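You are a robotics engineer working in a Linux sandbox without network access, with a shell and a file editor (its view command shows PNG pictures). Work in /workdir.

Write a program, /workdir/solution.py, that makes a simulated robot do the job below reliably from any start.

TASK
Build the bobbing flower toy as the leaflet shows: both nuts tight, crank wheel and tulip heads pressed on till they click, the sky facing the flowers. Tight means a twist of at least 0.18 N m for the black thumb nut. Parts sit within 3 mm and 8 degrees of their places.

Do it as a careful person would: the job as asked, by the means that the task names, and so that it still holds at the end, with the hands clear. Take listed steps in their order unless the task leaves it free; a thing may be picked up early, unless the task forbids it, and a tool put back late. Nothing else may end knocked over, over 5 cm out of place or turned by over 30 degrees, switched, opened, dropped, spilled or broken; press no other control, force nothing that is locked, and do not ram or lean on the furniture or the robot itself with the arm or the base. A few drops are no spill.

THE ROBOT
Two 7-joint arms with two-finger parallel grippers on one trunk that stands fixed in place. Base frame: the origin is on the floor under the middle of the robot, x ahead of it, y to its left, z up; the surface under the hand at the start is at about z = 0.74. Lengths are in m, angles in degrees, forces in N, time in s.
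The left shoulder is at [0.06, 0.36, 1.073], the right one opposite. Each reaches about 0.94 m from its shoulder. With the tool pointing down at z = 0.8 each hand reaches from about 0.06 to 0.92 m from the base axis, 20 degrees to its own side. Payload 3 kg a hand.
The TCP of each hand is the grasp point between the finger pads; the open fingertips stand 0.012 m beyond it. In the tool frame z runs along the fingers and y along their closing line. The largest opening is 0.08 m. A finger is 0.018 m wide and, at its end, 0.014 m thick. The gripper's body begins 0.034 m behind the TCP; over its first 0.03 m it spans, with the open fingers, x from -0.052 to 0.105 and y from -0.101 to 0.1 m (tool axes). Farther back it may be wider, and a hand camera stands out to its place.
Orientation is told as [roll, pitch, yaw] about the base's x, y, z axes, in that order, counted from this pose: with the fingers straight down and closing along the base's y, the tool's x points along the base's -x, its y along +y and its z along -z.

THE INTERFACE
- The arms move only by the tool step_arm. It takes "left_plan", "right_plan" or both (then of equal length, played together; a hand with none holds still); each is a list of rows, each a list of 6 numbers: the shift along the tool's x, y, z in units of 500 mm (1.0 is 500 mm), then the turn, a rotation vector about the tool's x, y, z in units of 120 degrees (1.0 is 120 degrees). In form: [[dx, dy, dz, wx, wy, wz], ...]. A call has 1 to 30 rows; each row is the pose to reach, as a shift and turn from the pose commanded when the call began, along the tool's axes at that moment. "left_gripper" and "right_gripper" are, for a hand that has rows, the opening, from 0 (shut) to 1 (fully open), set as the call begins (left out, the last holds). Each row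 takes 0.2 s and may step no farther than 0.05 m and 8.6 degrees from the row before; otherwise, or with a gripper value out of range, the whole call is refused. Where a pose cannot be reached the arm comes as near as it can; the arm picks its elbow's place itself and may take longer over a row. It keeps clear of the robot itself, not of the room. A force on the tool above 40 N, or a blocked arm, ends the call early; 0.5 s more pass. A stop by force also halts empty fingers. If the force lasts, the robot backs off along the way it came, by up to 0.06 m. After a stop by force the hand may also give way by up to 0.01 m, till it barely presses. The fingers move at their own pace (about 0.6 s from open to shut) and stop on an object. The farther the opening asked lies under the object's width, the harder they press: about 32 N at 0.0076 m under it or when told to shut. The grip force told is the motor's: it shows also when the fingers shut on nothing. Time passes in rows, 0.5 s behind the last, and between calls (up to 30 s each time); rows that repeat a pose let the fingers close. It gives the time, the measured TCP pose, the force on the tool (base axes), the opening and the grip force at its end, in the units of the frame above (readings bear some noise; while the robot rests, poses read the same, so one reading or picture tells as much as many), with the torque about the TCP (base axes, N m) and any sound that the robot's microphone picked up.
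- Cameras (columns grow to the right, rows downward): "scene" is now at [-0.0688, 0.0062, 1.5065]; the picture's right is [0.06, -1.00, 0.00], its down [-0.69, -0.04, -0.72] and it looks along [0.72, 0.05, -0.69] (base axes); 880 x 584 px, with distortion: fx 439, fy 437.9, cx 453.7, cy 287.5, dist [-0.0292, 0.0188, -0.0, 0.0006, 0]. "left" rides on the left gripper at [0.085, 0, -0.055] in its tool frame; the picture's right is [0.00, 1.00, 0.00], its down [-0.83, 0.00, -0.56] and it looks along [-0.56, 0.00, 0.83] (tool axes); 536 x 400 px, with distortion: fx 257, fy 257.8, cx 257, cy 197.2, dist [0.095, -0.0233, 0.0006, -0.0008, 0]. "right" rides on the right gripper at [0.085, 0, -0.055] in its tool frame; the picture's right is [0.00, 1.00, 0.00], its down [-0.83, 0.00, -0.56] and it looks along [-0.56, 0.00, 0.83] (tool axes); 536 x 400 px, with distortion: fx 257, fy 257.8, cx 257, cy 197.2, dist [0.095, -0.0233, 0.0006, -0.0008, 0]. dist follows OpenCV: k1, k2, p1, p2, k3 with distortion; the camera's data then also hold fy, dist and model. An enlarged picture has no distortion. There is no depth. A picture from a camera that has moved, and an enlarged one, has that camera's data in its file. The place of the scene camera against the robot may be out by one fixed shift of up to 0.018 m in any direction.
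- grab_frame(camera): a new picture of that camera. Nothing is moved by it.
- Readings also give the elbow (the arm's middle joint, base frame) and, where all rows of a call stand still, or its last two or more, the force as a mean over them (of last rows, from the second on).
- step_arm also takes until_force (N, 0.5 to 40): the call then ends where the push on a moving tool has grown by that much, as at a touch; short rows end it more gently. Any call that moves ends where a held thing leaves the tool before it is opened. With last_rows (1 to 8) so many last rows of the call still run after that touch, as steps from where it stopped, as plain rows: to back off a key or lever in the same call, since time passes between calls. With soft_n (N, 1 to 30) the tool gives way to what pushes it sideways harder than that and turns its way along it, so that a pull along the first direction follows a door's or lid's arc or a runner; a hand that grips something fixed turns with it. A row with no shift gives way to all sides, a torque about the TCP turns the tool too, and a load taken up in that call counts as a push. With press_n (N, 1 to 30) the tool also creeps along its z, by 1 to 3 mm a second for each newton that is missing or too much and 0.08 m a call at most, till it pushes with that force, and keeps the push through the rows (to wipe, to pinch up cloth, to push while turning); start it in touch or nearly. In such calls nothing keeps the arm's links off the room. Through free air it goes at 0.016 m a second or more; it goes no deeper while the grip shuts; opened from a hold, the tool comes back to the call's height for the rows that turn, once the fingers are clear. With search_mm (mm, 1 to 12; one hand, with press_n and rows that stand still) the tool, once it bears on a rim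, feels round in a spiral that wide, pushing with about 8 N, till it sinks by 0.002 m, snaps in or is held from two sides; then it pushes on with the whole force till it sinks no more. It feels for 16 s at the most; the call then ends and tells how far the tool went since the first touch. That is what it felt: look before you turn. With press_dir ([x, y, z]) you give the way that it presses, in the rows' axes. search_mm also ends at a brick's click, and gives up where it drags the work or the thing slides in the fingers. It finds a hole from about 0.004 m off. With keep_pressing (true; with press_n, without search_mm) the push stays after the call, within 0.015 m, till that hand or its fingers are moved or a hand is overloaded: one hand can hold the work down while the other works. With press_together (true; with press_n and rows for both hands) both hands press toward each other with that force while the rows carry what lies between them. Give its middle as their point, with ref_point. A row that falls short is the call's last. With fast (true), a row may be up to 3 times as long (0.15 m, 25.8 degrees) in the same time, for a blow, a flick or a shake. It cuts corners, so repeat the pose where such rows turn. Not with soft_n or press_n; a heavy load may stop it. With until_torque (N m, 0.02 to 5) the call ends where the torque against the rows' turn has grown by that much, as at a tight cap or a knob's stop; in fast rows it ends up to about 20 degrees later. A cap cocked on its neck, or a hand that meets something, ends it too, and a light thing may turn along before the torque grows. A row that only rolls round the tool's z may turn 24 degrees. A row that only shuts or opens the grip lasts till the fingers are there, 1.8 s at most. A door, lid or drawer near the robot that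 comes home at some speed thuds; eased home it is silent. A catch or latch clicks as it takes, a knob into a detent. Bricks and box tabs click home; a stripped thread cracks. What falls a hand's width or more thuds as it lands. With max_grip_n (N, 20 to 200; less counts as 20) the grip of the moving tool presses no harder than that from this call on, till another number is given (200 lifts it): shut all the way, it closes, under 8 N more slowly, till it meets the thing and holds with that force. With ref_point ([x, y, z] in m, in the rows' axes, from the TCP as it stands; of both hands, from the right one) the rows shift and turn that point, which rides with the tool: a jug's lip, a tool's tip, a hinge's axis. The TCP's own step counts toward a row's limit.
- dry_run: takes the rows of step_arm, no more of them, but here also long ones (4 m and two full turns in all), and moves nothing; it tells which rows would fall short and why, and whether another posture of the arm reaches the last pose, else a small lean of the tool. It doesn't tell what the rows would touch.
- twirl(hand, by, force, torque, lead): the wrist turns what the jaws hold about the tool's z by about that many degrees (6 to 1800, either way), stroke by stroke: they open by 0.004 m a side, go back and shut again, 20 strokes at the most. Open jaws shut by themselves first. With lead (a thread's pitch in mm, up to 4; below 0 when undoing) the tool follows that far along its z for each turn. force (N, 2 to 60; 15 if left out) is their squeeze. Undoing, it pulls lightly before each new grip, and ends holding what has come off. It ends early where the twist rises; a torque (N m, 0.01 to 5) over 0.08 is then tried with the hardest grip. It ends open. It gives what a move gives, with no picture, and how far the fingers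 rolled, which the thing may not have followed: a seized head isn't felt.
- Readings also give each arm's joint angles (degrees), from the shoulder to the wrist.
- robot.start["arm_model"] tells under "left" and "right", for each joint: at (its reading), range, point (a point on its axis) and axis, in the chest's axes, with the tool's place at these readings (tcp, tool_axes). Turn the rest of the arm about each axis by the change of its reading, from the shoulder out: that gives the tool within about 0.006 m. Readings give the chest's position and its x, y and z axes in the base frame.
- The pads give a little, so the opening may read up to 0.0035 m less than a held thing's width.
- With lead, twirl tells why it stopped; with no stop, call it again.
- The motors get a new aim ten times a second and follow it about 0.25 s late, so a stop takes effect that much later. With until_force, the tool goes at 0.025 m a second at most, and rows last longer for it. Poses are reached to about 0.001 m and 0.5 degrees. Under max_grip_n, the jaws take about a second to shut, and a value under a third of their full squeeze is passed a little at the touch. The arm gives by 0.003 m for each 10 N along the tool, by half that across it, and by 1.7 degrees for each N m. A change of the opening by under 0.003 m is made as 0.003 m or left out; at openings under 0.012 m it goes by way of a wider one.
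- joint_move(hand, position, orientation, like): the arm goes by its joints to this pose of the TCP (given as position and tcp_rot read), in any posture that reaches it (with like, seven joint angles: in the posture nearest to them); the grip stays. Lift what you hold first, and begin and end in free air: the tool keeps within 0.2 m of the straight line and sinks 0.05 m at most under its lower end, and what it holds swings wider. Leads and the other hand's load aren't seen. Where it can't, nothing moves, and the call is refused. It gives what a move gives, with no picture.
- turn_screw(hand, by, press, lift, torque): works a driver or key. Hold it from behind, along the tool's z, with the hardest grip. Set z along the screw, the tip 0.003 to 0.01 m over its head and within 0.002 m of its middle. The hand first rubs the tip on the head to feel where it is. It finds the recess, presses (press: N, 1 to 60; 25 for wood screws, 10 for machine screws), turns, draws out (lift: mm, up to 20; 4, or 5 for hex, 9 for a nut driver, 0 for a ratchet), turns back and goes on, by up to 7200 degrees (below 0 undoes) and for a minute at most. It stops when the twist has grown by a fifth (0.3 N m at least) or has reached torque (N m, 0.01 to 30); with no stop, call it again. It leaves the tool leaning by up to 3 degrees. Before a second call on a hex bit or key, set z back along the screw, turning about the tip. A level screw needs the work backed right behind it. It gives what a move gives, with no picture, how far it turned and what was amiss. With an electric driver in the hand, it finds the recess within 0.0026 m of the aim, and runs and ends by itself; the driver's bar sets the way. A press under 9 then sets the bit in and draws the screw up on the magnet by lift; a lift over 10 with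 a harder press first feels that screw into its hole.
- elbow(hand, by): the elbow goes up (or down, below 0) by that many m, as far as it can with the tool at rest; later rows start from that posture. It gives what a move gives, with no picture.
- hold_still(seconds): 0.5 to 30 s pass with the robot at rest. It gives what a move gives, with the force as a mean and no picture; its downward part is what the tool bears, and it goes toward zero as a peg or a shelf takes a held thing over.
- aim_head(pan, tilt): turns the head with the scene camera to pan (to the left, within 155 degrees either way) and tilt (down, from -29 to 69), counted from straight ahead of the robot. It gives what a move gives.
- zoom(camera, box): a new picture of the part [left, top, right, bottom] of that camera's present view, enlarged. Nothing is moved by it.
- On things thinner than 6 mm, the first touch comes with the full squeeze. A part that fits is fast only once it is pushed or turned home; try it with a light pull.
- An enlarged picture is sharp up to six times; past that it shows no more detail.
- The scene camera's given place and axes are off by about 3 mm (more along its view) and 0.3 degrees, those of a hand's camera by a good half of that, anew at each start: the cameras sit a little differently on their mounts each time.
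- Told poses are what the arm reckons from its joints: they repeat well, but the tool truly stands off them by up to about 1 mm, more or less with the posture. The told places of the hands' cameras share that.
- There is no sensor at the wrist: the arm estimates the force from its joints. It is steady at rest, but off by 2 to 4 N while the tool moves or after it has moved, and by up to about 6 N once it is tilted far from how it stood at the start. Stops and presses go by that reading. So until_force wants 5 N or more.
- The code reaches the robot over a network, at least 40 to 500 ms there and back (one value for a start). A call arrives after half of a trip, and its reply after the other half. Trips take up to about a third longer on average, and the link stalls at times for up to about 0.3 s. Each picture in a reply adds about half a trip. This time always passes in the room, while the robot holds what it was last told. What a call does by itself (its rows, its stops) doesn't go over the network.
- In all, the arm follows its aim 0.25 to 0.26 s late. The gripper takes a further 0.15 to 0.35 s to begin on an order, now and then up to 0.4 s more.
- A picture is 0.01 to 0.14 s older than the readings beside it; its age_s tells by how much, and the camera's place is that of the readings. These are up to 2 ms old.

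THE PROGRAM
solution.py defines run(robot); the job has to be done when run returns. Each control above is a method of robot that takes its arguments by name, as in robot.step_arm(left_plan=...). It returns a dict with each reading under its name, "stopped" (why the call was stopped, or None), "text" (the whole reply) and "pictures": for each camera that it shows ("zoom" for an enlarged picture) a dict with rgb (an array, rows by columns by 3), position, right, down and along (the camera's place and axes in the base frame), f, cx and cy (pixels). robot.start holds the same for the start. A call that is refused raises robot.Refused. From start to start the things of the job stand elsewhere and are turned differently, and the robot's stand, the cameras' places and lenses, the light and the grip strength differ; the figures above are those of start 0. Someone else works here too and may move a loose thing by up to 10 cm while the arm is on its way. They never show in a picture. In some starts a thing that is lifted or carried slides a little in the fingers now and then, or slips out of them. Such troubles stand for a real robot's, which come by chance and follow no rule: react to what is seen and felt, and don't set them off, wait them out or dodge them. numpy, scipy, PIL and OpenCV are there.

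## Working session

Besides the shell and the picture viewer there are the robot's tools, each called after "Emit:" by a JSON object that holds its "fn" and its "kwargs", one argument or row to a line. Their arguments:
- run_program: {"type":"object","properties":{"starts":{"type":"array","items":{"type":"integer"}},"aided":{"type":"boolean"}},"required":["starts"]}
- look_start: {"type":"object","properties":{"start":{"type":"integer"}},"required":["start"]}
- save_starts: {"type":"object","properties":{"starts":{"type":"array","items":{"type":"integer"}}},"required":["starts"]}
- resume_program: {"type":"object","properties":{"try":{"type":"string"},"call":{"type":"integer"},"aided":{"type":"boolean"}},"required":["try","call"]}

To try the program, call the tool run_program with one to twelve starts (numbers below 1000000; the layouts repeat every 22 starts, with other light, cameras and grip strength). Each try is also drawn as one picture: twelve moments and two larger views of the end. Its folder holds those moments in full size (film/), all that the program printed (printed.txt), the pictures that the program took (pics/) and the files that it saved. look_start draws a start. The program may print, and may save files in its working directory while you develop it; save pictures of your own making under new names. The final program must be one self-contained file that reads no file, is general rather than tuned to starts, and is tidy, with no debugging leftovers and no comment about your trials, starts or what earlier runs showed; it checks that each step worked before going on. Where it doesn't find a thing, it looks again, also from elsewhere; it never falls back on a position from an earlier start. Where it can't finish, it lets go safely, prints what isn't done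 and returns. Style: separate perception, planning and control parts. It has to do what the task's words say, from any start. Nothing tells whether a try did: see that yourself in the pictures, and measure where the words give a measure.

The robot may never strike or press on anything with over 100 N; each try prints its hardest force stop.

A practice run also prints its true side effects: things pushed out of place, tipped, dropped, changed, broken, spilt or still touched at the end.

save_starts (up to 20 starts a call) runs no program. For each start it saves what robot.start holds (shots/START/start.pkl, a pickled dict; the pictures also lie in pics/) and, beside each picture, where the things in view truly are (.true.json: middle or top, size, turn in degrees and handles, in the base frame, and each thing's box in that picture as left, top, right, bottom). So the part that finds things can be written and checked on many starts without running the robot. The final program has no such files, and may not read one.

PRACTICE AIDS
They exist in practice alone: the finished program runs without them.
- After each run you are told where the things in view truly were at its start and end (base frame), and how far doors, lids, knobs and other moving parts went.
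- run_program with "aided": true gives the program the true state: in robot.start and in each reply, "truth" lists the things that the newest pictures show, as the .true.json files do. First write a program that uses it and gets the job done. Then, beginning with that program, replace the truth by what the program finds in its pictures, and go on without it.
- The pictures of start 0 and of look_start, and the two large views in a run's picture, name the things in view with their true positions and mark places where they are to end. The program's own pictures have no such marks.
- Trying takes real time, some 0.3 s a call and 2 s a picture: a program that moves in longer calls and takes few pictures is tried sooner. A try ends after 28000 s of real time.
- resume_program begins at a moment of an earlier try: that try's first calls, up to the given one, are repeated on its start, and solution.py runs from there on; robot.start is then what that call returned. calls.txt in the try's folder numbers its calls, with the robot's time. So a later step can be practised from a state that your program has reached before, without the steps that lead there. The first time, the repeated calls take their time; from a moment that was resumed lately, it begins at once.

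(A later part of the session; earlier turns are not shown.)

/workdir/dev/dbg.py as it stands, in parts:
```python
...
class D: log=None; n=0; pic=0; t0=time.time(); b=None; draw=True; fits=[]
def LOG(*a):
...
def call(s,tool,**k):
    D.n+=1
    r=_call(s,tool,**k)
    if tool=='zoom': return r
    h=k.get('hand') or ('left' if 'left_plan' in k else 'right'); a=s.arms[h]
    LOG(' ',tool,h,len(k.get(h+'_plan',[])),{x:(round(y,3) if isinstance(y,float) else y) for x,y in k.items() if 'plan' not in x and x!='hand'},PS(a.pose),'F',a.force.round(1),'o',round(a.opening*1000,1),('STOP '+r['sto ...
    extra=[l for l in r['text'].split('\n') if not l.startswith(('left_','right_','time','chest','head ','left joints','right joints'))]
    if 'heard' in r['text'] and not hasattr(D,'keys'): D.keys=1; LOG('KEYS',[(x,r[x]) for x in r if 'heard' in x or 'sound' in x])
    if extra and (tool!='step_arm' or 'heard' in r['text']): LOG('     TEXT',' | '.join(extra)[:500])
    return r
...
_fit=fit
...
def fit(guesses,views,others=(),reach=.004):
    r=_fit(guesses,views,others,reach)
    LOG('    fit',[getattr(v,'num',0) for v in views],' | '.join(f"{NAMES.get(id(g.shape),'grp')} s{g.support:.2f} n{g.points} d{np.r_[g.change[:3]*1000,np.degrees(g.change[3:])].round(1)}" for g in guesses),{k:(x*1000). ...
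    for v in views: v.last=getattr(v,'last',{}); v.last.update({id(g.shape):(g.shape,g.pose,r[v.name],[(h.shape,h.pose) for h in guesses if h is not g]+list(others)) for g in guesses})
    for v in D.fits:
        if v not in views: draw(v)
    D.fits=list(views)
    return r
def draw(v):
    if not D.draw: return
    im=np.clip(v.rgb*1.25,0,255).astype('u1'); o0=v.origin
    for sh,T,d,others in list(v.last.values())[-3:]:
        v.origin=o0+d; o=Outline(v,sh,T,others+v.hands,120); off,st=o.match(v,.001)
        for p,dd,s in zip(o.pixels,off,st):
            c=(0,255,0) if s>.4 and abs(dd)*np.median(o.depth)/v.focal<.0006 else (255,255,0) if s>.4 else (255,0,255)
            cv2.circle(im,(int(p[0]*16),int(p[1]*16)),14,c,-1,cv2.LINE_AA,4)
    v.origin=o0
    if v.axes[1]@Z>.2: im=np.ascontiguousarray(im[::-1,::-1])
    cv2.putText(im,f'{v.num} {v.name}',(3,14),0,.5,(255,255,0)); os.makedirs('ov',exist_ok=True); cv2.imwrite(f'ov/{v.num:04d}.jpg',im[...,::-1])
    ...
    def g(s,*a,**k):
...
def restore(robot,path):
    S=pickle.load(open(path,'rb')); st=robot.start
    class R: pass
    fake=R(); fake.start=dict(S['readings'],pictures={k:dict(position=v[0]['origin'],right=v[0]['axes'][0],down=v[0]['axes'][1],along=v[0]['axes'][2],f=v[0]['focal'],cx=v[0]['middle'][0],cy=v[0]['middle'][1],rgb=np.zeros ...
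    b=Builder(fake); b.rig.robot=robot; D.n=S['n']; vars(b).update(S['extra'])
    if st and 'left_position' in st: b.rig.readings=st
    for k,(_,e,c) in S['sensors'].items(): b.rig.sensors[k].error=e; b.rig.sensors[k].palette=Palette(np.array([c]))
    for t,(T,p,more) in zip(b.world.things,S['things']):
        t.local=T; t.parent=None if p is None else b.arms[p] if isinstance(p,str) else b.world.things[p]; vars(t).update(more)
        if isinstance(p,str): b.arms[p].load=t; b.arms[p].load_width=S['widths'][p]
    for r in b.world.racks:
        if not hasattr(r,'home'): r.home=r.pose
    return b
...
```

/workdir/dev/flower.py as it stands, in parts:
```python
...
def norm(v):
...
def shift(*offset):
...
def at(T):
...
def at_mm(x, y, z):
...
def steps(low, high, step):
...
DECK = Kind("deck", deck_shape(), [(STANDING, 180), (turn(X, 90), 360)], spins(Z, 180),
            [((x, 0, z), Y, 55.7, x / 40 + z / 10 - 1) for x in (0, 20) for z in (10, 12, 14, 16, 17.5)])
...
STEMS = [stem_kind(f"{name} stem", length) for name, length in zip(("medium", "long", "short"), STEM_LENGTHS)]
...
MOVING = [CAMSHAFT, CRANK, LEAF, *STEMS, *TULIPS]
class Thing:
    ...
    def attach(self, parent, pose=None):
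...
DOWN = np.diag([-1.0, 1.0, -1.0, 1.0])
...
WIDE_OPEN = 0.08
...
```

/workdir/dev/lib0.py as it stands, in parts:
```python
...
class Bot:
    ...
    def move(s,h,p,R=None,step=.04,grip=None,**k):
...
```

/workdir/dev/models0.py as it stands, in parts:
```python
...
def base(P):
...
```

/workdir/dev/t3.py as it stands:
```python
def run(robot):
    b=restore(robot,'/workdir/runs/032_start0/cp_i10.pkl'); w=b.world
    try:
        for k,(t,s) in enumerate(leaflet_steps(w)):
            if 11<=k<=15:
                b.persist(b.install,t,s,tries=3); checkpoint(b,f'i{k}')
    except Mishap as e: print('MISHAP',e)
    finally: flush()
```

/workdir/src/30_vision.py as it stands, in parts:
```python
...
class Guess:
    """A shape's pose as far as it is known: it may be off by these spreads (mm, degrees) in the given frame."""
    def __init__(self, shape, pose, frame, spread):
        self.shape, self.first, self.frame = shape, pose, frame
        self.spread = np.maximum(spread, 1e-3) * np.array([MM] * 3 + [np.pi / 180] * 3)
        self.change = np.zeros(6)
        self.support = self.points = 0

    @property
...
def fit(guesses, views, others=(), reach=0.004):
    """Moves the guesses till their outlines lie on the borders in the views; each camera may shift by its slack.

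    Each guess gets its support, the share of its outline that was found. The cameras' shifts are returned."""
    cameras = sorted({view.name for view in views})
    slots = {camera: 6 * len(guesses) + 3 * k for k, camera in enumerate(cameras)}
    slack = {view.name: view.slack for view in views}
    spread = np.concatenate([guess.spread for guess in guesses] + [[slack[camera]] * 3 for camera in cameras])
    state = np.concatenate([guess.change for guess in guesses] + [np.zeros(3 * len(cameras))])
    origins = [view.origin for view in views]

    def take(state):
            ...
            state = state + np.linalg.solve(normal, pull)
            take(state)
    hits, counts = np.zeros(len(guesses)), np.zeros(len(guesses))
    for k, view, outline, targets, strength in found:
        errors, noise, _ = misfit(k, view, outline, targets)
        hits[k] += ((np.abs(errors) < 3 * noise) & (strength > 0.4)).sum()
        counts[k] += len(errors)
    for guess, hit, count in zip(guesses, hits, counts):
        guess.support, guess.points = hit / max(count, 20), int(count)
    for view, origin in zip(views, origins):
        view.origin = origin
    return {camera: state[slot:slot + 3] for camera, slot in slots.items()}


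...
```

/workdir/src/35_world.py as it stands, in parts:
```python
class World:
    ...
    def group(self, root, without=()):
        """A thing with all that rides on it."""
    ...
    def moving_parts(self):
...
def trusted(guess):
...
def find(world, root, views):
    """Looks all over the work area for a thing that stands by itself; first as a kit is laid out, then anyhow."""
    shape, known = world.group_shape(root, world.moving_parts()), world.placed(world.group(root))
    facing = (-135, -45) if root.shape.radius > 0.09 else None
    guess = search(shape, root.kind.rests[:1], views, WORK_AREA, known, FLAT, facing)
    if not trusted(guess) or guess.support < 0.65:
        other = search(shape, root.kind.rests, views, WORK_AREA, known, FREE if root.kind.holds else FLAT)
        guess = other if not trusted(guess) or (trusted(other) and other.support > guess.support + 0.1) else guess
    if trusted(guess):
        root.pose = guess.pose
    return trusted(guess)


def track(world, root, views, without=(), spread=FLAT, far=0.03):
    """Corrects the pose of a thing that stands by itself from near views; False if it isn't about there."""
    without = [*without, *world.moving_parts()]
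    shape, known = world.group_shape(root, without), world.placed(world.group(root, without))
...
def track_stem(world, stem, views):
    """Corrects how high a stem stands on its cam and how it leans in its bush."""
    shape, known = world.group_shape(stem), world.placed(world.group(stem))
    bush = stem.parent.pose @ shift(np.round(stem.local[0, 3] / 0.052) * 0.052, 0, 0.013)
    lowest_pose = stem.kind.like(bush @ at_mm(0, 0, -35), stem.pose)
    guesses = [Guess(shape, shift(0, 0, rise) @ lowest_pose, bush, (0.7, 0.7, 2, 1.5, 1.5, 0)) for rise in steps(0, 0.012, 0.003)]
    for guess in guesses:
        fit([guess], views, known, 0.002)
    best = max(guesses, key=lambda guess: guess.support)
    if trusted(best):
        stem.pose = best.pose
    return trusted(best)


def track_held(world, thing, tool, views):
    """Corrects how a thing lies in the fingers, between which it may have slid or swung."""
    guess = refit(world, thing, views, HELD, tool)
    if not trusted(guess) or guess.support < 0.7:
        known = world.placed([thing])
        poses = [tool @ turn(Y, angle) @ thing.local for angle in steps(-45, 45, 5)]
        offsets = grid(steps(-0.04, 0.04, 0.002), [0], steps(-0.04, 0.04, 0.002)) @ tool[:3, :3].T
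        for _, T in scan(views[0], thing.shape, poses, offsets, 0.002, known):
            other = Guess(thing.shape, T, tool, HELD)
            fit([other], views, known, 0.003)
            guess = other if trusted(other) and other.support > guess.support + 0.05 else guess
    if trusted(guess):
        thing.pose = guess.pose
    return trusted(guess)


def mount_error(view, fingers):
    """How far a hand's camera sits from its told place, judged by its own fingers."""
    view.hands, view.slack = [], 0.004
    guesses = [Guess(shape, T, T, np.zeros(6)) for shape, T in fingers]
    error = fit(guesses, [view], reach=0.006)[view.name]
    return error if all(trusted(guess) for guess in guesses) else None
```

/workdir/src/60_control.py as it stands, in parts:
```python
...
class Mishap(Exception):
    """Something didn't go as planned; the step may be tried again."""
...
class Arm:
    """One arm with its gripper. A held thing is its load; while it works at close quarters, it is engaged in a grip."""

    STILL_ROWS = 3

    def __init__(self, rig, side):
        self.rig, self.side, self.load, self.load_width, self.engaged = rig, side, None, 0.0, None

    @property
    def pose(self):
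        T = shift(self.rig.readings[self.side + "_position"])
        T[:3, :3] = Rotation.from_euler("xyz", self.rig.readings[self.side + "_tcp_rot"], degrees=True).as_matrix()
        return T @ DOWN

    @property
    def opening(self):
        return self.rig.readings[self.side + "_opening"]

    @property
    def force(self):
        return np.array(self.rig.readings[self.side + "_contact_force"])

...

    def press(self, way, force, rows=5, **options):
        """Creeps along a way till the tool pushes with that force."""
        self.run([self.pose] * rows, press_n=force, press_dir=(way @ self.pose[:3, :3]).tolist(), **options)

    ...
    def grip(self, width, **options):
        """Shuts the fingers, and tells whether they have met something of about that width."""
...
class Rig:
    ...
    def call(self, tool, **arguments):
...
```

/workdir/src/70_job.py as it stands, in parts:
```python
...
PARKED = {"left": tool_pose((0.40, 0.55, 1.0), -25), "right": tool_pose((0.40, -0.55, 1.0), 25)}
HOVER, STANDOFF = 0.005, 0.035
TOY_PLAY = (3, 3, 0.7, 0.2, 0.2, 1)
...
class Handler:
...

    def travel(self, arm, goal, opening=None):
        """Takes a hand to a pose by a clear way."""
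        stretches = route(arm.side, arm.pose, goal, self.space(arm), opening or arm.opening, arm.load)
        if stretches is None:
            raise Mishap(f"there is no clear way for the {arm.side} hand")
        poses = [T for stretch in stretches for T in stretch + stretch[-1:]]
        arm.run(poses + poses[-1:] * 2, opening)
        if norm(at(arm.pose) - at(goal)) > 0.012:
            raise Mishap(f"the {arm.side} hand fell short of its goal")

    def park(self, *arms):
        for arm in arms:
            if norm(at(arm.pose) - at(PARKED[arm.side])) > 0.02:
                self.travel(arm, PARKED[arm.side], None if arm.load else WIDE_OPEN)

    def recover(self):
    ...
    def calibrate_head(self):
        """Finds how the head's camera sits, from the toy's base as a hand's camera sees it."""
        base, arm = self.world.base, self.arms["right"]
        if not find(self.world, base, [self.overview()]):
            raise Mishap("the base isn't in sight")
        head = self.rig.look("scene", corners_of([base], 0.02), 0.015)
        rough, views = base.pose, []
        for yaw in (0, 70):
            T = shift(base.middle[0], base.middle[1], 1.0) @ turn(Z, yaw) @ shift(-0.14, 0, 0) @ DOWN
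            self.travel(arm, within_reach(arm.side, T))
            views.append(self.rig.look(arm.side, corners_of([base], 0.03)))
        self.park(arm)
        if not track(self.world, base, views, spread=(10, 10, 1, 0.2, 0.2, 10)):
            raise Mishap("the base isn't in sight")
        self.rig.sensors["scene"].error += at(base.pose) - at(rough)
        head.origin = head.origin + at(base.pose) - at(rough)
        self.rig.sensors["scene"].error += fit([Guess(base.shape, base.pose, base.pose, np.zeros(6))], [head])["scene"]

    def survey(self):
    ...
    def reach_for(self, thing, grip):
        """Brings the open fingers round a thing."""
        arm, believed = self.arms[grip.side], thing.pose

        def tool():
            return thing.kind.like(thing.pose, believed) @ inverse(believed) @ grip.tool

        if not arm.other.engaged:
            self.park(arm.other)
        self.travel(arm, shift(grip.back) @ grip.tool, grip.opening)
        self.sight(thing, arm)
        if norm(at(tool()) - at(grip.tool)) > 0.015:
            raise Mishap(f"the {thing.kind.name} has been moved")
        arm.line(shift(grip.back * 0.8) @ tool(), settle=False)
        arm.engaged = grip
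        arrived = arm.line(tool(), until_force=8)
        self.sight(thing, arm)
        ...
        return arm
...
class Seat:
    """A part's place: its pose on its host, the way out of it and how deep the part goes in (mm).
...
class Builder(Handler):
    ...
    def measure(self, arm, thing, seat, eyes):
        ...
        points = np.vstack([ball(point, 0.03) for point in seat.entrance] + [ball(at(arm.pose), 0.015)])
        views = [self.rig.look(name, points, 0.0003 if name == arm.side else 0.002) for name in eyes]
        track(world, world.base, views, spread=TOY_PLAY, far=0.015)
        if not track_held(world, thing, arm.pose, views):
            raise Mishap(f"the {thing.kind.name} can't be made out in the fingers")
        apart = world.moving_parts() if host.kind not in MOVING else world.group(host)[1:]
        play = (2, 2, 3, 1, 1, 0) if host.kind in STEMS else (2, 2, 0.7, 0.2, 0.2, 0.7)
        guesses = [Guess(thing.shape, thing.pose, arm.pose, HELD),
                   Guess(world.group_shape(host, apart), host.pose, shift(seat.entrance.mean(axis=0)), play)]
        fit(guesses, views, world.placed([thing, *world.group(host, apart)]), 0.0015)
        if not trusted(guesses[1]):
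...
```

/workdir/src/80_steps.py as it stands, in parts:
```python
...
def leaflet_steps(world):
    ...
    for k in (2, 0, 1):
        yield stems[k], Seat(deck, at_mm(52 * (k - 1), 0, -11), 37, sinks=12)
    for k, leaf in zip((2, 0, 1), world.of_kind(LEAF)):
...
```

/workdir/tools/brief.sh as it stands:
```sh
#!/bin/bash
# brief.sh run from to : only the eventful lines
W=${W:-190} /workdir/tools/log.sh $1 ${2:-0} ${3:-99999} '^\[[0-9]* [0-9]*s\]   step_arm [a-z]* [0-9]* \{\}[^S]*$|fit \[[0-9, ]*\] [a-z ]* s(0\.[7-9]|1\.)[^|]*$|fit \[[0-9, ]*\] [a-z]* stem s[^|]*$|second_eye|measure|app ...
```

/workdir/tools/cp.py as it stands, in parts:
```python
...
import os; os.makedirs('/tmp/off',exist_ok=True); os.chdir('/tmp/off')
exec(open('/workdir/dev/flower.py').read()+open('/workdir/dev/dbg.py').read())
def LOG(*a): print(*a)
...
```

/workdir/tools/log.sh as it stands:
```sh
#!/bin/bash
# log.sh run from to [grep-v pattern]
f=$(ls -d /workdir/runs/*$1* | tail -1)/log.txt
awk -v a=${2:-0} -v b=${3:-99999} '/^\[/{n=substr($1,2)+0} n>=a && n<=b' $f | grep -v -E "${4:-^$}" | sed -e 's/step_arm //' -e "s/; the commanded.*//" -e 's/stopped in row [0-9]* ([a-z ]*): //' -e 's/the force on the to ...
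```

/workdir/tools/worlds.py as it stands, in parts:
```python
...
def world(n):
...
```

```bash
cd /workdir; python - <<'EOF'
p='src/60_control.py'; s=open(p).read()
s=s.replace('''    @property
    def other(self):''','''    @property
    def joints(self):
        return np.array(self.rig.readings[self.side + "_joint angles"])

    @property
    def other(self):''')
s=s.replace('''    def press(self, way''','''    def unwind(self, goal, joints):
        """Goes through free air to a pose, in the posture nearest to these joint angles."""
        angles = Rotation.from_matrix((goal @ DOWN)[:3, :3]).as_euler("xyz", degrees=True)
        self.rig.call("joint_move", hand=self.side, position=at(goal).tolist(), orientation=angles.tolist(), like=joints)

    def press(self, way''')
open(p,'w').write(s)

p='src/70_job.py'; s=open(p).read()
s=s.replace('''HOVER, STANDOFF''','''PARKED_JOINTS = [-29, -35, 0, 148, 0, 65, -54]
HOVER, STANDOFF''',1)
s=s.replace('''    def travel(self, arm, goal, opening=None):''','''    def travel(self, arm, goal, opening=None, tolerance=0.012):''')
s=s.replace('''at(goal)) > 0.012:
            raise Mishap(f"the {arm.side} hand fell''','''at(goal)) > tolerance:
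            raise Mishap(f"the {arm.side} hand fell''')
s=s.replace('''        for arm in arms:
            if norm(at(arm.pose) - at(PARKED[arm.side])) > 0.02:
                self.travel(arm, PARKED[arm.side], None if arm.load else WIDE_OPEN)
''','''        """Takes hands out of the way, and brings their elbows up again, as these wander from move to move."""
        for arm in arms:
            if norm(at(arm.pose) - at(PARKED[arm.side])) > 0.02:
                self.travel(arm, PARKED[arm.side], None if arm.load else WIDE_OPEN, 0.15)
            if abs(arm.joints - PARKED_JOINTS).max() > 20:
                arm.unwind(PARKED[arm.side], PARKED_JOINTS)
''')
s=s.replace('''            self.park(arm.other)
        self.travel(arm, shift(grip.back)''','''            self.park(arm.other)
        if abs(arm.joints[2]) > 45:
            self.park(arm)
        self.travel(arm, shift(grip.back)''')
s=s.replace('''        track(world, world.base, views, spread=TOY_PLAY, far=0.015)
        if not track_held''','''        if host is world.base:
            track(world, host, views, spread=TOY_PLAY, far=0.015)
        else:
            track_stem(world, host, views)
        if not track_held''')
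s=s.replace('''        apart = world.moving_parts() if host.kind not in MOVING else world.group(host)[1:]
        play = (2, 2, 3, 1, 1, 0) if host.kind in STEMS else (2, 2, 0.7, 0.2, 0.2, 0.7)
''','''        apart, play = (world.moving_parts(), (2, 2, 0.7, 0.2, 0.2, 0.7)) if host is world.base else ([], (2, 2, 2, 1, 1, 0))
''')
open(p,'w').write(s)
p='src/80_steps.py'; s=open(p).read()
s=s.replace("Seat(deck, at_mm(52 * (k - 1), 0, -11)","Seat(base, at_mm(52 * (k - 1), 0, 81)")
open(p,'w').write(s)
p='src/35_world.py'; s=open(p).read()
s=s.replace("0.052, 0, 0.013)","0.052, 0, 0.105)")
open(p,'w').write(s)
p='dev/dbg.py'; s=open(p).read()
s=s.replace("'o',round(a.opening*1000,1),","'o',round(a.opening*1000,1),('J',a.joints.round().astype(int).tolist()) if len(k.get(h+'_plan',[0]*20))>14 and 'until_force' not in k else '',")
s=s.replace("'heard' in r['text']): LOG","'heard' in r['text'] or 'out of reach' in r['text']): LOG")
s=s.replace("    for r in b.world.racks:\n","    for t in b.world.things:\n        if t.kind in STEMS and t.parent is not None and t.parent.kind is DECK: t.attach(b.world.base)\n    for r in b.world.racks:\n")
open(p,'w').write(s)
EOF
sed -i 's#032_start0/cp_i10#033_start0/cp_i11#; s/11<=k<=15/12<=k<=15/' dev/t3.py; python dev/build.py dbg t3
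```

```text
(no output)
```

Emit:
{"fn": "resume_program", "kwargs": {
  "try": "033_start0",
  "call": 394
}}

```text
start 0: the program ran to its end; ended at 1488 s after 42 calls; force stops 0; side effects: none; picture: runs/035_start0/film.png
truly, at the start (base frame, m): crank toy base middle [0.785, 0.074, 0.798], turned -91.0 degrees; blue side wall middle [0.634, 0.351, 0.791], turned -95.0 degrees; blue side wall middle [0.628, 0.293, 0.791], turned -95.0 degrees; camshaft middle [0.658, 0.033, 0.773], turned 99.0 degrees; green deck middle [0.579, 0.025, 0.753], turned -91.0 degrees; medium green stem middle [0.867, -0.256, 0.809], turned -90.0 degrees; leaf pair middle [0.739, -0.136, 0.747], turned -75.0 degrees; long green stem middle [0.867, -0.164, 0.821], turned -90.0 degrees; leaf pair middle [0.551, -0.146, 0.747], turned -109.0 degrees; short green stem middle [0.867, -0.21, 0.798], turned -90.0 degrees; leaf pair middle [0.624, -0.319, 0.747], turned -56.0 degrees; red toadstool middle [0.867, -0.118, 0.784], turned -90.0 degrees; white fence middle [0.805, 0.37, 0.775], turned -97.0 degrees; sky board middle [0.867, 0.363, 0.852], turned -97.0 degrees; black thumb nut middle [0.627, -0.156, 0.748], turned -71.0 degrees; black thumb nut middle [0.619, -0.235, 0.748], turned -107.0 degrees
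truly, at the end (base frame, m): crank toy base middle [0.727, 0.052, 0.798], turned -96.0 degrees; blue side wall middle [0.739, 0.167, 0.789], turned -96.0 degrees; blue side wall middle [0.716, -0.062, 0.789], turned -96.0 degrees; camshaft middle [0.726, 0.047, 0.801], turned -6.0 degrees; green deck middle [0.728, 0.052, 0.845], turned -96.0 degrees; medium green stem middle [0.734, 0.104, 0.873], turned -66.0 degrees; leaf pair middle [0.573, -0.163, 0.747], turned 80.0 degrees; long green stem middle [0.729, 0.052, 0.894], turned -110.0 degrees; leaf pair middle [0.721, 0.0, 0.881], turned -98.0 degrees; short green stem middle [0.722, 0.0, 0.867], turned -97.0 degrees; leaf pair middle [0.735, 0.104, 0.898], turned -66.0 degrees; red toadstool middle [0.867, -0.119, 0.784], turned -90.0 degrees; black thumb nut middle [0.717, 0.146, 0.852], turned -35.0 degrees; black thumb nut middle [0.738, -0.041, 0.852], turned -169.0 degrees; red crank wheel middle [0.713, -0.093, 0.8], turned -7.0 degrees; red tulip head middle [0.775, -0.246, 0.755], turned -75.0 degrees
Trouble: the long stem isn't where it was.
Trouble: the leaf pair slipped out of the fingers.
Trouble: the leaf pair slipped out of the fingers.
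MISHAP the leaf pair slipped out of the fingers
```

```bash
cd /workdir; tools/brief.sh 035 | grep -v 'fit .* grp s[^|]*$' | head -100; grep -o "\] *[a-z_]* [lr].*'J'.*" runs/035*/log.txt | sed -e 's/{.*}//' -e "s/F \[.*('J',//" | head -24
```

```text
[394] install leaf pair
 pick right [ 742. -136.8 757.5] yaw 91 lean 15>91 open 40 back [ 0. -14. 53.] cost 0.4 in-part [ 0. 0. 17.]
 place right [727.8 51.9 940.1] yaw 54 lean 15>56 open 40 back [ -8. -12. 53.] cost 0.5 in-part [ 0. -0. 18.] 2.4s
[397] joint_move left 0 {position: [0.4, 0.55, 1.0], orientation: [0.0, 0.0, -25.0], like: [-29, -35, 0, 148, 0, 65, -54]} [400. 550.4 999.6] yaw -25 lean 0>92 F [-0.6 0.2 -0.3] o 79.8 (J, [
[398] joint_move right 0 {position: [0.4, -0.55, 1.0], orientation: [0.0, 0.0, 25.0], like: [-29, -35, 0, 148, 0, 65, -54]} [ 400.2 -549.9 1000.3] yaw 25 lean 0>25 F [0.9 0.6 1.4] o 79.8 (J,
[405] right 1 {right_gripper: 0.0} [ 739.7 -136.5 757.7] yaw 90 lean 15>91 F [-0.4 -1.1 1. ] o 17.1 
[412] fit [411, 412] leaf pair s0.86 n209 d[ 0. 0. -0.1 -0.1 -0. -0.1] | long stem s0.98 n232 d[ 1. 1.2 -3. -0. -0.3 -0. ] {left: [3.6, 1.7, -2.3]}
[415] fit [414, 415] leaf pair s0.88 n180 d[ 0.1 -0. -0.2 -0.1 0.1 0. ] | long stem s0.67 n254 d[ 1.3 2.7 -2. 0.1 0.2 -0. ] {left: [3.5, 1.8, -2.3]}
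[418] fit [417, 418] leaf pair s0.85 n178 d[ 0.5 0. -0.4 -0. 0.1 0.1] | long stem s0.35 n227 d[ 2. 2.3 -2.3 -0.2 -0.1 0. ] {left: [3.0, 1.9, -1.8]}
[418] !! install the long stem isnt where it was
[418] recover
[419] right 17 {until_force: 15} [ 728. 53.9 1041.4] yaw 54 lean 14>62 F [ 0.1 -0.4 0.1] o 17.1 
[419] survey
[423] joint_move right 0 {position: [0.4, -0.55, 1.0], orientation: [0.0, 0.0, 25.0], like: [-29, -35, 0, 148, 0, 65, -54]} [ 400.1 -550. 999.9] yaw 25 lean 0>-65 F [-1.2 0. 1.2] o 17.1 (J, 
[424] install leaf pair
 pick held
 place right [731.3 50.7 940.9] yaw 54 lean 14>65 open 39 back [ -6. -12. 53.] cost 1.0 in-part [ 3. -1. 19.] 0.1s
[425] KEYS [(heard, thud)]
[425] !! install the leaf pair slipped out of the fingers
[425] recover
[425] survey
[427] fit [427] leaf pair s0.00 n0 d[0. 0. 0. 0. 0. 0.] {}
[427] fit [427] leaf pair s0.00 n0 d[0. 0. 0. 0. 0. 0.] {}
[427] fit [427] leaf pair s0.00 n0 d[0. 0. 0. 0. 0. 0.] {}
[427] install leaf pair
 pick left [ 573.1 -163.4 753.9] yaw -99 lean 0>136 open 40 back [ 0. -0. 55.] cost 0.0 in-part [ 0. 0. 14.]
 place left [733.2 52.7 945.7] yaw -111 lean 2>176 open 40 back [ 2. -0. 55.] cost 0.6 in-part [ 0. 0. 14.] 5.3s
[434] left 1 {left_gripper: 0.0} [ 569.5 -161.7 753.9] yaw -100 lean 0>-100 F [-0.1 0.1 1.1] o 17.1 
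[436] !! install the leaf pair slipped out of the fingers
]   step_arm left 19  [ 434.9  501.9 1002. ] yaw -29 lean 3>-57  [-147, 34, 125, 150, -31, 55, -26])  
]   joint_move left 0  [400.  550.4 999.6] yaw -25 lean 0>92  [-18, -22, -11, 153, -6, 49, -50])  
]   joint_move right 0  [ 400.2 -549.9 1000.3] yaw 25 lean 0>25  [-18, -22, -11, 153, -6, 49, -50])  
]   step_arm right 19  [ 721.7 -171.9  999.2] yaw 87 lean 14>92  [7, 27, 7, 93, 12, 58, -80])  
]   step_arm right 22  [ 726.2   52.3 1027.1] yaw 54 lean 15>55  [28, 38, 4, 73, 5, 55, -26])  
]   step_arm left 22  [ 532.   164.2 1047.2] yaw -30 lean 18>-31  [6, -12, 17, 141, 11, 33, -16])  
]   step_arm left 22  [399.3 550.1 999.9] yaw -25 lean 0>2  [-17, -23, -12, 153, -6, 49, -50])  
]   step_arm right 18  [ 501.8 -367.6 1040.7] yaw 34 lean 4>63  [9, -17, -11, 142, 1, 53, -36])  
]   joint_move right 0  [ 400.1 -550.   999.9] yaw 25 lean 0>-65  [-18, -23, -12, 153, -6, 49, -50])  
]   step_arm right 18  [ 626.8 -143.5 1027.9] yaw 45 lean 9>67  [9, 9, 11, 115, 7, 50, -29]) STOP stopped in row 18 (right hand): the held thing left the tool; the commanded pose is now the measured one 
]   step_arm right 23  [ 399.8 -549.8  999.7] yaw 25 lean 0>-20  [-16, -23, -13, 153, -7, 49, -49])  
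]   step_arm left 19  [516.6  64.5 999.4] yaw -75 lean 0>60  [16, 4, 17, 125, -2, 51, -41])  
]   step_arm left 19  [ 572.8 -164.6  809.8] yaw -99 lean 0>-99  [32, 54, 18, 78, -18, 51, -44])  
]   step_arm left 25  [ 569.1 -161.2  849. ] yaw -100 lean 0>-100  [31, 49, 19, 81, -18, 53, -45]) STOP stopped in row 3 (left hand): the held thing left the tool; the commanded pose is now the measured one 
```

```bash
cd /workdir; W=220 tools/log.sh 035 405 418 'stem s.*stem s' | cut -c1-200 | head -60; python tools/ov.py 035 4 0.6 408-418 
```

```text
[405] right 1 {right_gripper: 0.0} [ 739.7 -136.5 757.7] yaw 90 lean 15>91 F [-0.4 -1.1 1. ] o 17.1 
[406] right 3 {} [ 739.9 -136.6 772.5] yaw 90 lean 15>91 F [-0.6 0.6 -1.1] o 17.1 
[406] approach
[407] right 22 {} [ 726.2 52.3 1027.1] yaw 54 lean 15>55 F [-0.4 -0.7 0.5] o 17.1 (J, [28, 38, 4, 73, 5, 55, -26]) 
[408] fit [408] leaf pair s0.83 n93 d[-1.6 -0.7 1.6 -0.3 1.7 -0.7] {}
[409] right 6 {until_force: 8} [726.3 50.1 993.4] yaw 54 lean 16>56 F [ 0. 0. -0.7] o 17.1 
[409] second_eye right
[410] left 22 {left_gripper: 1.0} [ 532. 164.2 1047.2] yaw -30 lean 18>-31 F [-0.8 2.3 0. ] o 79.8 (J, [6, -12, 17, 141, 11, 33, -16]) 
[410] -> second_eye left 3.3s
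[410] measure right leaf pair
[412] fit [411, 412] long stem s0.82 n204 d[-0.4 1. 0.3 -1.2 -0.2 -0. ] {left: [2.6, 0.3, -2.5]}
[412] fit [411, 412] long stem s0.88 n212 d[-0.3 1.1 -0.4 -1.2 -0.2 -0. ] {left: [2.5, 0.3, -2.8]}
[412] fit [411, 412] long stem s0.94 n221 d[-0.4 1. 0. -1.2 -0.2 -0. ] {left: [2.5, 0.3, -3.1]}
[412] fit [411, 412] long stem s0.95 n226 d[-0.4 1.3 0. -1.1 -0.3 -0. ] {left: [3.2, 0.2, -0.3], right: [-0.3, -0.1, 0.0]}
[412] fit [411, 412] long stem s0.98 n234 d[-0.4 1.2 -0.7 -1.2 -0.3 -0. ] {left: [3.2, 0.1, 0.4], right: [-0.3, -0.1, 0.0]}
[412] fit [411, 412] leaf pair s0.86 n211 d[-0.6 0.2 0.6 1.1 -1.6 -0.2] {left: [2.9, 2.2, -2.2]}
[412] fit [411, 412] leaf pair s0.86 n209 d[ 0. 0. -0.1 -0.1 -0. -0.1] | long stem s0.98 n232 d[ 1. 1.2 -3. -0. -0.3 -0. ] {left: [3.6, 1.7, -2.3]}
[413] right 5 {until_force: 8} [731.8 51.2 989. ] yaw 53 lean 14>61 F [-0.1 -1. 0.1] o 17.1 
[413] measure right leaf pair
[415] fit [414, 415] long stem s0.56 n210 d[ 0.1 -0.2 0.7 0.1 -0.5 -0. ] {left: [1.2, -0.6, -2.9]}
[415] fit [414, 415] long stem s0.59 n225 d[-0. -0.1 1.6 0. -0.5 -0. ] {left: [1.5, -0.5, -1.6]}
[415] fit [414, 415] long stem s0.66 n242 d[ 0.2 -0.3 0. -0.1 -0.4 -0. ] {left: [1.0, -0.5, -3.8]}
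[415] fit [414, 415] long stem s0.68 n251 d[-0. -0.4 -0.1 -0.2 -0.4 -0. ] {left: [1.8, -0.7, -1.2]}
[415] fit [414, 415] long stem s0.74 n245 d[-0.1 -0.4 -0.7 -0.3 -0.4 -0. ] {left: [1.9, -0.7, -0.1]}
[415] fit [414, 415] leaf pair s0.88 n177 d[-0.1 0. 0.2 0.3 -0.1 0. ] {left: [3.1, 2.3, -2.2]}
[415] fit [414, 415] leaf pair s0.88 n180 d[ 0.1 -0. -0.2 -0.1 0.1 0. ] | long stem s0.67 n254 d[ 1.3 2.7 -2. 0.1 0.2 -0. ] {left: [3.5, 1.8, -2.3]}
[416] right 5 {until_force: 8} [727.5 53.9 989. ] yaw 54 lean 14>62 F [ 0.1 -0.4 -0.5] o 17.1 
[416] measure right leaf pair
[418] fit [417, 418] long stem s0.88 n196 d[-0.4 1.2 -0. -1.3 -0.2 -0. ] {left: [2.8, 0.6, -2.8], right: [-0.3, -0.1, 0.1]}
[418] fit [417, 418] long stem s0.87 n205 d[-0.5 1.4 1. -1.2 -0.2 -0. ] {left: [3.2, 0.5, -1.3], right: [-0.3, -0.1, 0.0]}
[418] fit [417, 418] long stem s0.93 n221 d[-0.4 1.4 1.3 -1.2 -0.2 -0. ] {left: [3.2, 0.6, -1.7], right: [-0.3, -0.1, 0.0]}
[418] fit [417, 418] long stem s0.97 n216 d[-0.4 1.4 0.5 -1.2 -0.1 -0. ] {left: [3.5, 0.3, -0.9], right: [-0.3, -0.1, 0.0]}
[418] fit [417, 418] long stem s0.97 n206 d[-0.4 1.4 -0.2 -1.2 -0.2 -0. ] {left: [3.8, 0.2, -0.1], right: [-0.3, -0.0, 0.0]}
[418] fit [417, 418] leaf pair s0.84 n179 d[-0.2 -0. 0.2 0.1 0. 0.2] {left: [3.2, 2.4, -2.0]}
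[418] fit [417, 418] leaf pair s0.85 n178 d[ 0.5 0. -0.4 -0. 0.1 0.1] | long stem s0.35 n227 d[ 2. 2.3 -2.3 -0.2 -0.1 0. ] {left: [3.0, 1.9, -1.8]}
[418] !! measure the long stem isnt where it was
[418] !! install the long stem isnt where it was
[418] recover
/workdir/runs/035_start0 7
```

View /workdir/pics/a.png

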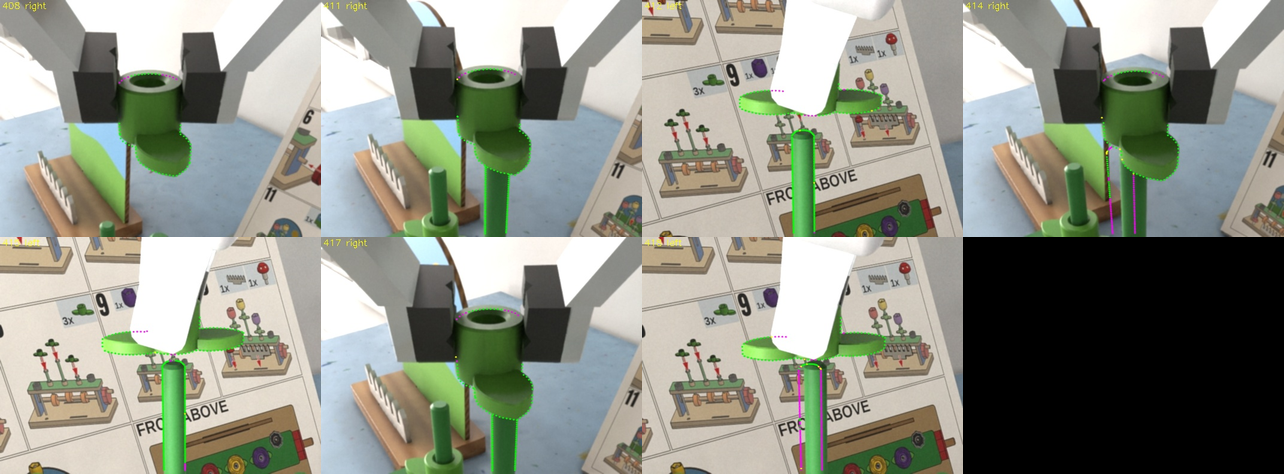

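```bash
cd /workdir; python - <<'EOF'
p='src/30_vision.py'; s=open(p).read()
s=s.replace('''        self.support = self.points = 0
''','''        self.support, self.points, self.camera_shifts = 0, 0, {}
''')
s=s.replace('''    Each guess gets its support, the share of its outline that was found. The cameras' shifts are returned."""''','''    Each guess gets its support, the share of its outline that was found, and the cameras' shifts."""''')
s=s.replace('''        guess.support, guess.points = hit / max(count, 20), int(count)
    for view, origin in zip(views, origins):
        view.origin = origin
    return {camera: state[slot:slot + 3] for camera, slot in slots.items()}
''','''        guess.support, guess.points = hit / max(count, 20), int(count)
        guess.camera_shifts = {camera: state[slot:slot + 3] for camera, slot in slots.items()}
    for view, origin in zip(views, origins):
        view.origin = origin
''')
open(p,'w').write(s)
p='src/35_world.py'; s=open(p).read()
s=s.replace('''    guesses = [Guess(shape, shift(0, 0, rise) @ lowest_pose, bush, (0.7, 0.7, 2, 1.5, 1.5, 0)) for rise in steps(0, 0.012, 0.003)]
    for guess in guesses:
        fit([guess], views, known, 0.002)''','''    guesses = [Guess(shape, shift(0, 0, rise) @ lowest_pose, bush, (1.5, 1.5, 2, 1.5, 1.5, 0)) for rise in (0.002, 0.006, 0.01)]
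    for guess in guesses:
        fit([guess], views, known, 0.003)''')
s=s.replace('''    """Corrects how a thing lies in the fingers, between which it may have slid or swung."""''','''    """Corrects how a thing lies in the fingers, between which it may have slid or swung, and sets the views by it."""''')
s=s.replace('''    if trusted(guess):
        thing.pose = guess.pose
    return trusted(guess)


def mount''','''    if trusted(guess):
        thing.pose = guess.pose
        for view in views:
            view.origin, view.slack = view.origin + guess.camera_shifts[view.name], min(view.slack, 0.001)
    return trusted(guess)


def mount''')
s=s.replace('''    error = fit(guesses, [view], reach=0.006)[view.name]
    return error if all''','''    fit(guesses, [view], reach=0.006)
    return guesses[0].camera_shifts[view.name] if all''')
open(p,'w').write(s)
p='src/70_job.py'; s=open(p).read()
s=s.replace('''        self.rig.sensors["scene"].error += fit([Guess(base.shape, base.pose, base.pose, np.zeros(6))], [head])["scene"]
''','''        fixed = Guess(base.shape, base.pose, base.pose, np.zeros(6))
        fit([fixed], [head])
        self.rig.sensors["scene"].error += fixed.camera_shifts["scene"]
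''')
s=s.replace('''        if host is world.base:
            track(world, host, views, spread=TOY_PLAY, far=0.015)
        else:
            track_stem(world, host, views)
        if not track_held(world, thing, arm.pose, views):
            raise Mishap(f"the {thing.kind.name} can't be made out in the fingers")
''','''        if not track_held(world, thing, arm.pose, views):
            raise Mishap(f"the {thing.kind.name} can't be made out in the fingers")
        if host is world.base:
            track(world, host, views, spread=TOY_PLAY, far=0.015)
        else:
            track_stem(world, host, views)
''')
s=s.replace("0.0003 if name == arm.side else 0.002)","0.0003 if name == arm.side else 0.0025)")
open(p,'w').write(s)
p='dev/dbg.py'; s=open(p).read()
s=s.replace("    r=_fit(guesses,views,others,reach)\n","    _fit(guesses,views,others,reach); r=guesses[0].camera_shifts\n")
s=s.replace("    D.fits=list(views)\n    return r\n","    D.fits=list(views)\n")
s=s.replace("(g.shape,g.pose,r[v.name],","(g.shape,g.pose,v.origin+r[v.name],").replace("v.origin=o0+d;","v.origin=d;")
open(p,'w').write(s)
EOF
sed -i 's/tries=3/tries=6/' dev/t3.py; python dev/build.py dbg t3
```

```text
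(no output)
```

Emit:
{"fn": "resume_program", "kwargs": {
  "try": "033_start0",
  "call": 394
}}

```text
start 0: the program ran to its end; ended at 1882 s after 192 calls; force stops 0; side effects: toy bloom1 is still touched; picture: runs/036_start0/film.png
truly, at the start (base frame, m): crank toy base middle [0.785, 0.074, 0.798], turned -91.0 degrees; blue side wall middle [0.634, 0.351, 0.791], turned -95.0 degrees; blue side wall middle [0.628, 0.293, 0.791], turned -95.0 degrees; camshaft middle [0.658, 0.033, 0.773], turned 99.0 degrees; green deck middle [0.579, 0.025, 0.753], turned -91.0 degrees; medium green stem middle [0.867, -0.256, 0.809], turned -90.0 degrees; leaf pair middle [0.739, -0.136, 0.747], turned -75.0 degrees; long green stem middle [0.867, -0.164, 0.821], turned -90.0 degrees; leaf pair middle [0.551, -0.146, 0.747], turned -109.0 degrees; short green stem middle [0.867, -0.21, 0.798], turned -90.0 degrees; leaf pair middle [0.624, -0.319, 0.747], turned -56.0 degrees; red toadstool middle [0.867, -0.118, 0.784], turned -90.0 degrees; white fence middle [0.805, 0.37, 0.775], turned -97.0 degrees; sky board middle [0.867, 0.363, 0.852], turned -97.0 degrees; black thumb nut middle [0.627, -0.156, 0.748], turned -71.0 degrees; black thumb nut middle [0.619, -0.235, 0.748], turned -107.0 degrees
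truly, at the end (base frame, m): crank toy base middle [0.727, 0.053, 0.798], turned -96.0 degrees; blue side wall middle [0.739, 0.167, 0.789], turned -96.0 degrees; blue side wall middle [0.716, -0.062, 0.789], turned -96.0 degrees; camshaft middle [0.726, 0.046, 0.801], turned -6.0 degrees; green deck middle [0.728, 0.052, 0.845], turned -96.0 degrees; medium green stem middle [0.732, 0.104, 0.873], turned -62.0 degrees; leaf pair middle [0.739, 0.059, 0.951], turned -103.0 degrees; long green stem middle [0.744, 0.065, 0.915], turned -103.0 degrees; leaf pair middle [0.721, -0.001, 0.882], turned -89.0 degrees; short green stem middle [0.721, 0.0, 0.869], turned -83.0 degrees; leaf pair middle [0.73, 0.104, 0.897], turned -62.0 degrees; red toadstool middle [0.867, -0.119, 0.784], turned -90.0 degrees; white fence middle [0.805, 0.37, 0.775], turned -97.0 degrees; sky board middle [0.867, 0.363, 0.852], turned -97.0 degrees; black thumb nut middle [0.717, 0.146, 0.852], turned -35.0 degrees; black thumb nut middle [0.738, -0.041, 0.852], turned -169.0 degrees
Trouble: the long stem isn't where it was.
Trouble: the long stem isn't where it was.
Trouble: the yellow tulip doesn't go in.
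Trouble: the yellow tulip doesn't go in.
Trouble: the right hand met something on its way.
Trouble: the right hand met something on its way.
Trouble: the right hand met something on its way.
Trouble: the long stem isn't where it was.
MISHAP the long stem isn't where it was
```

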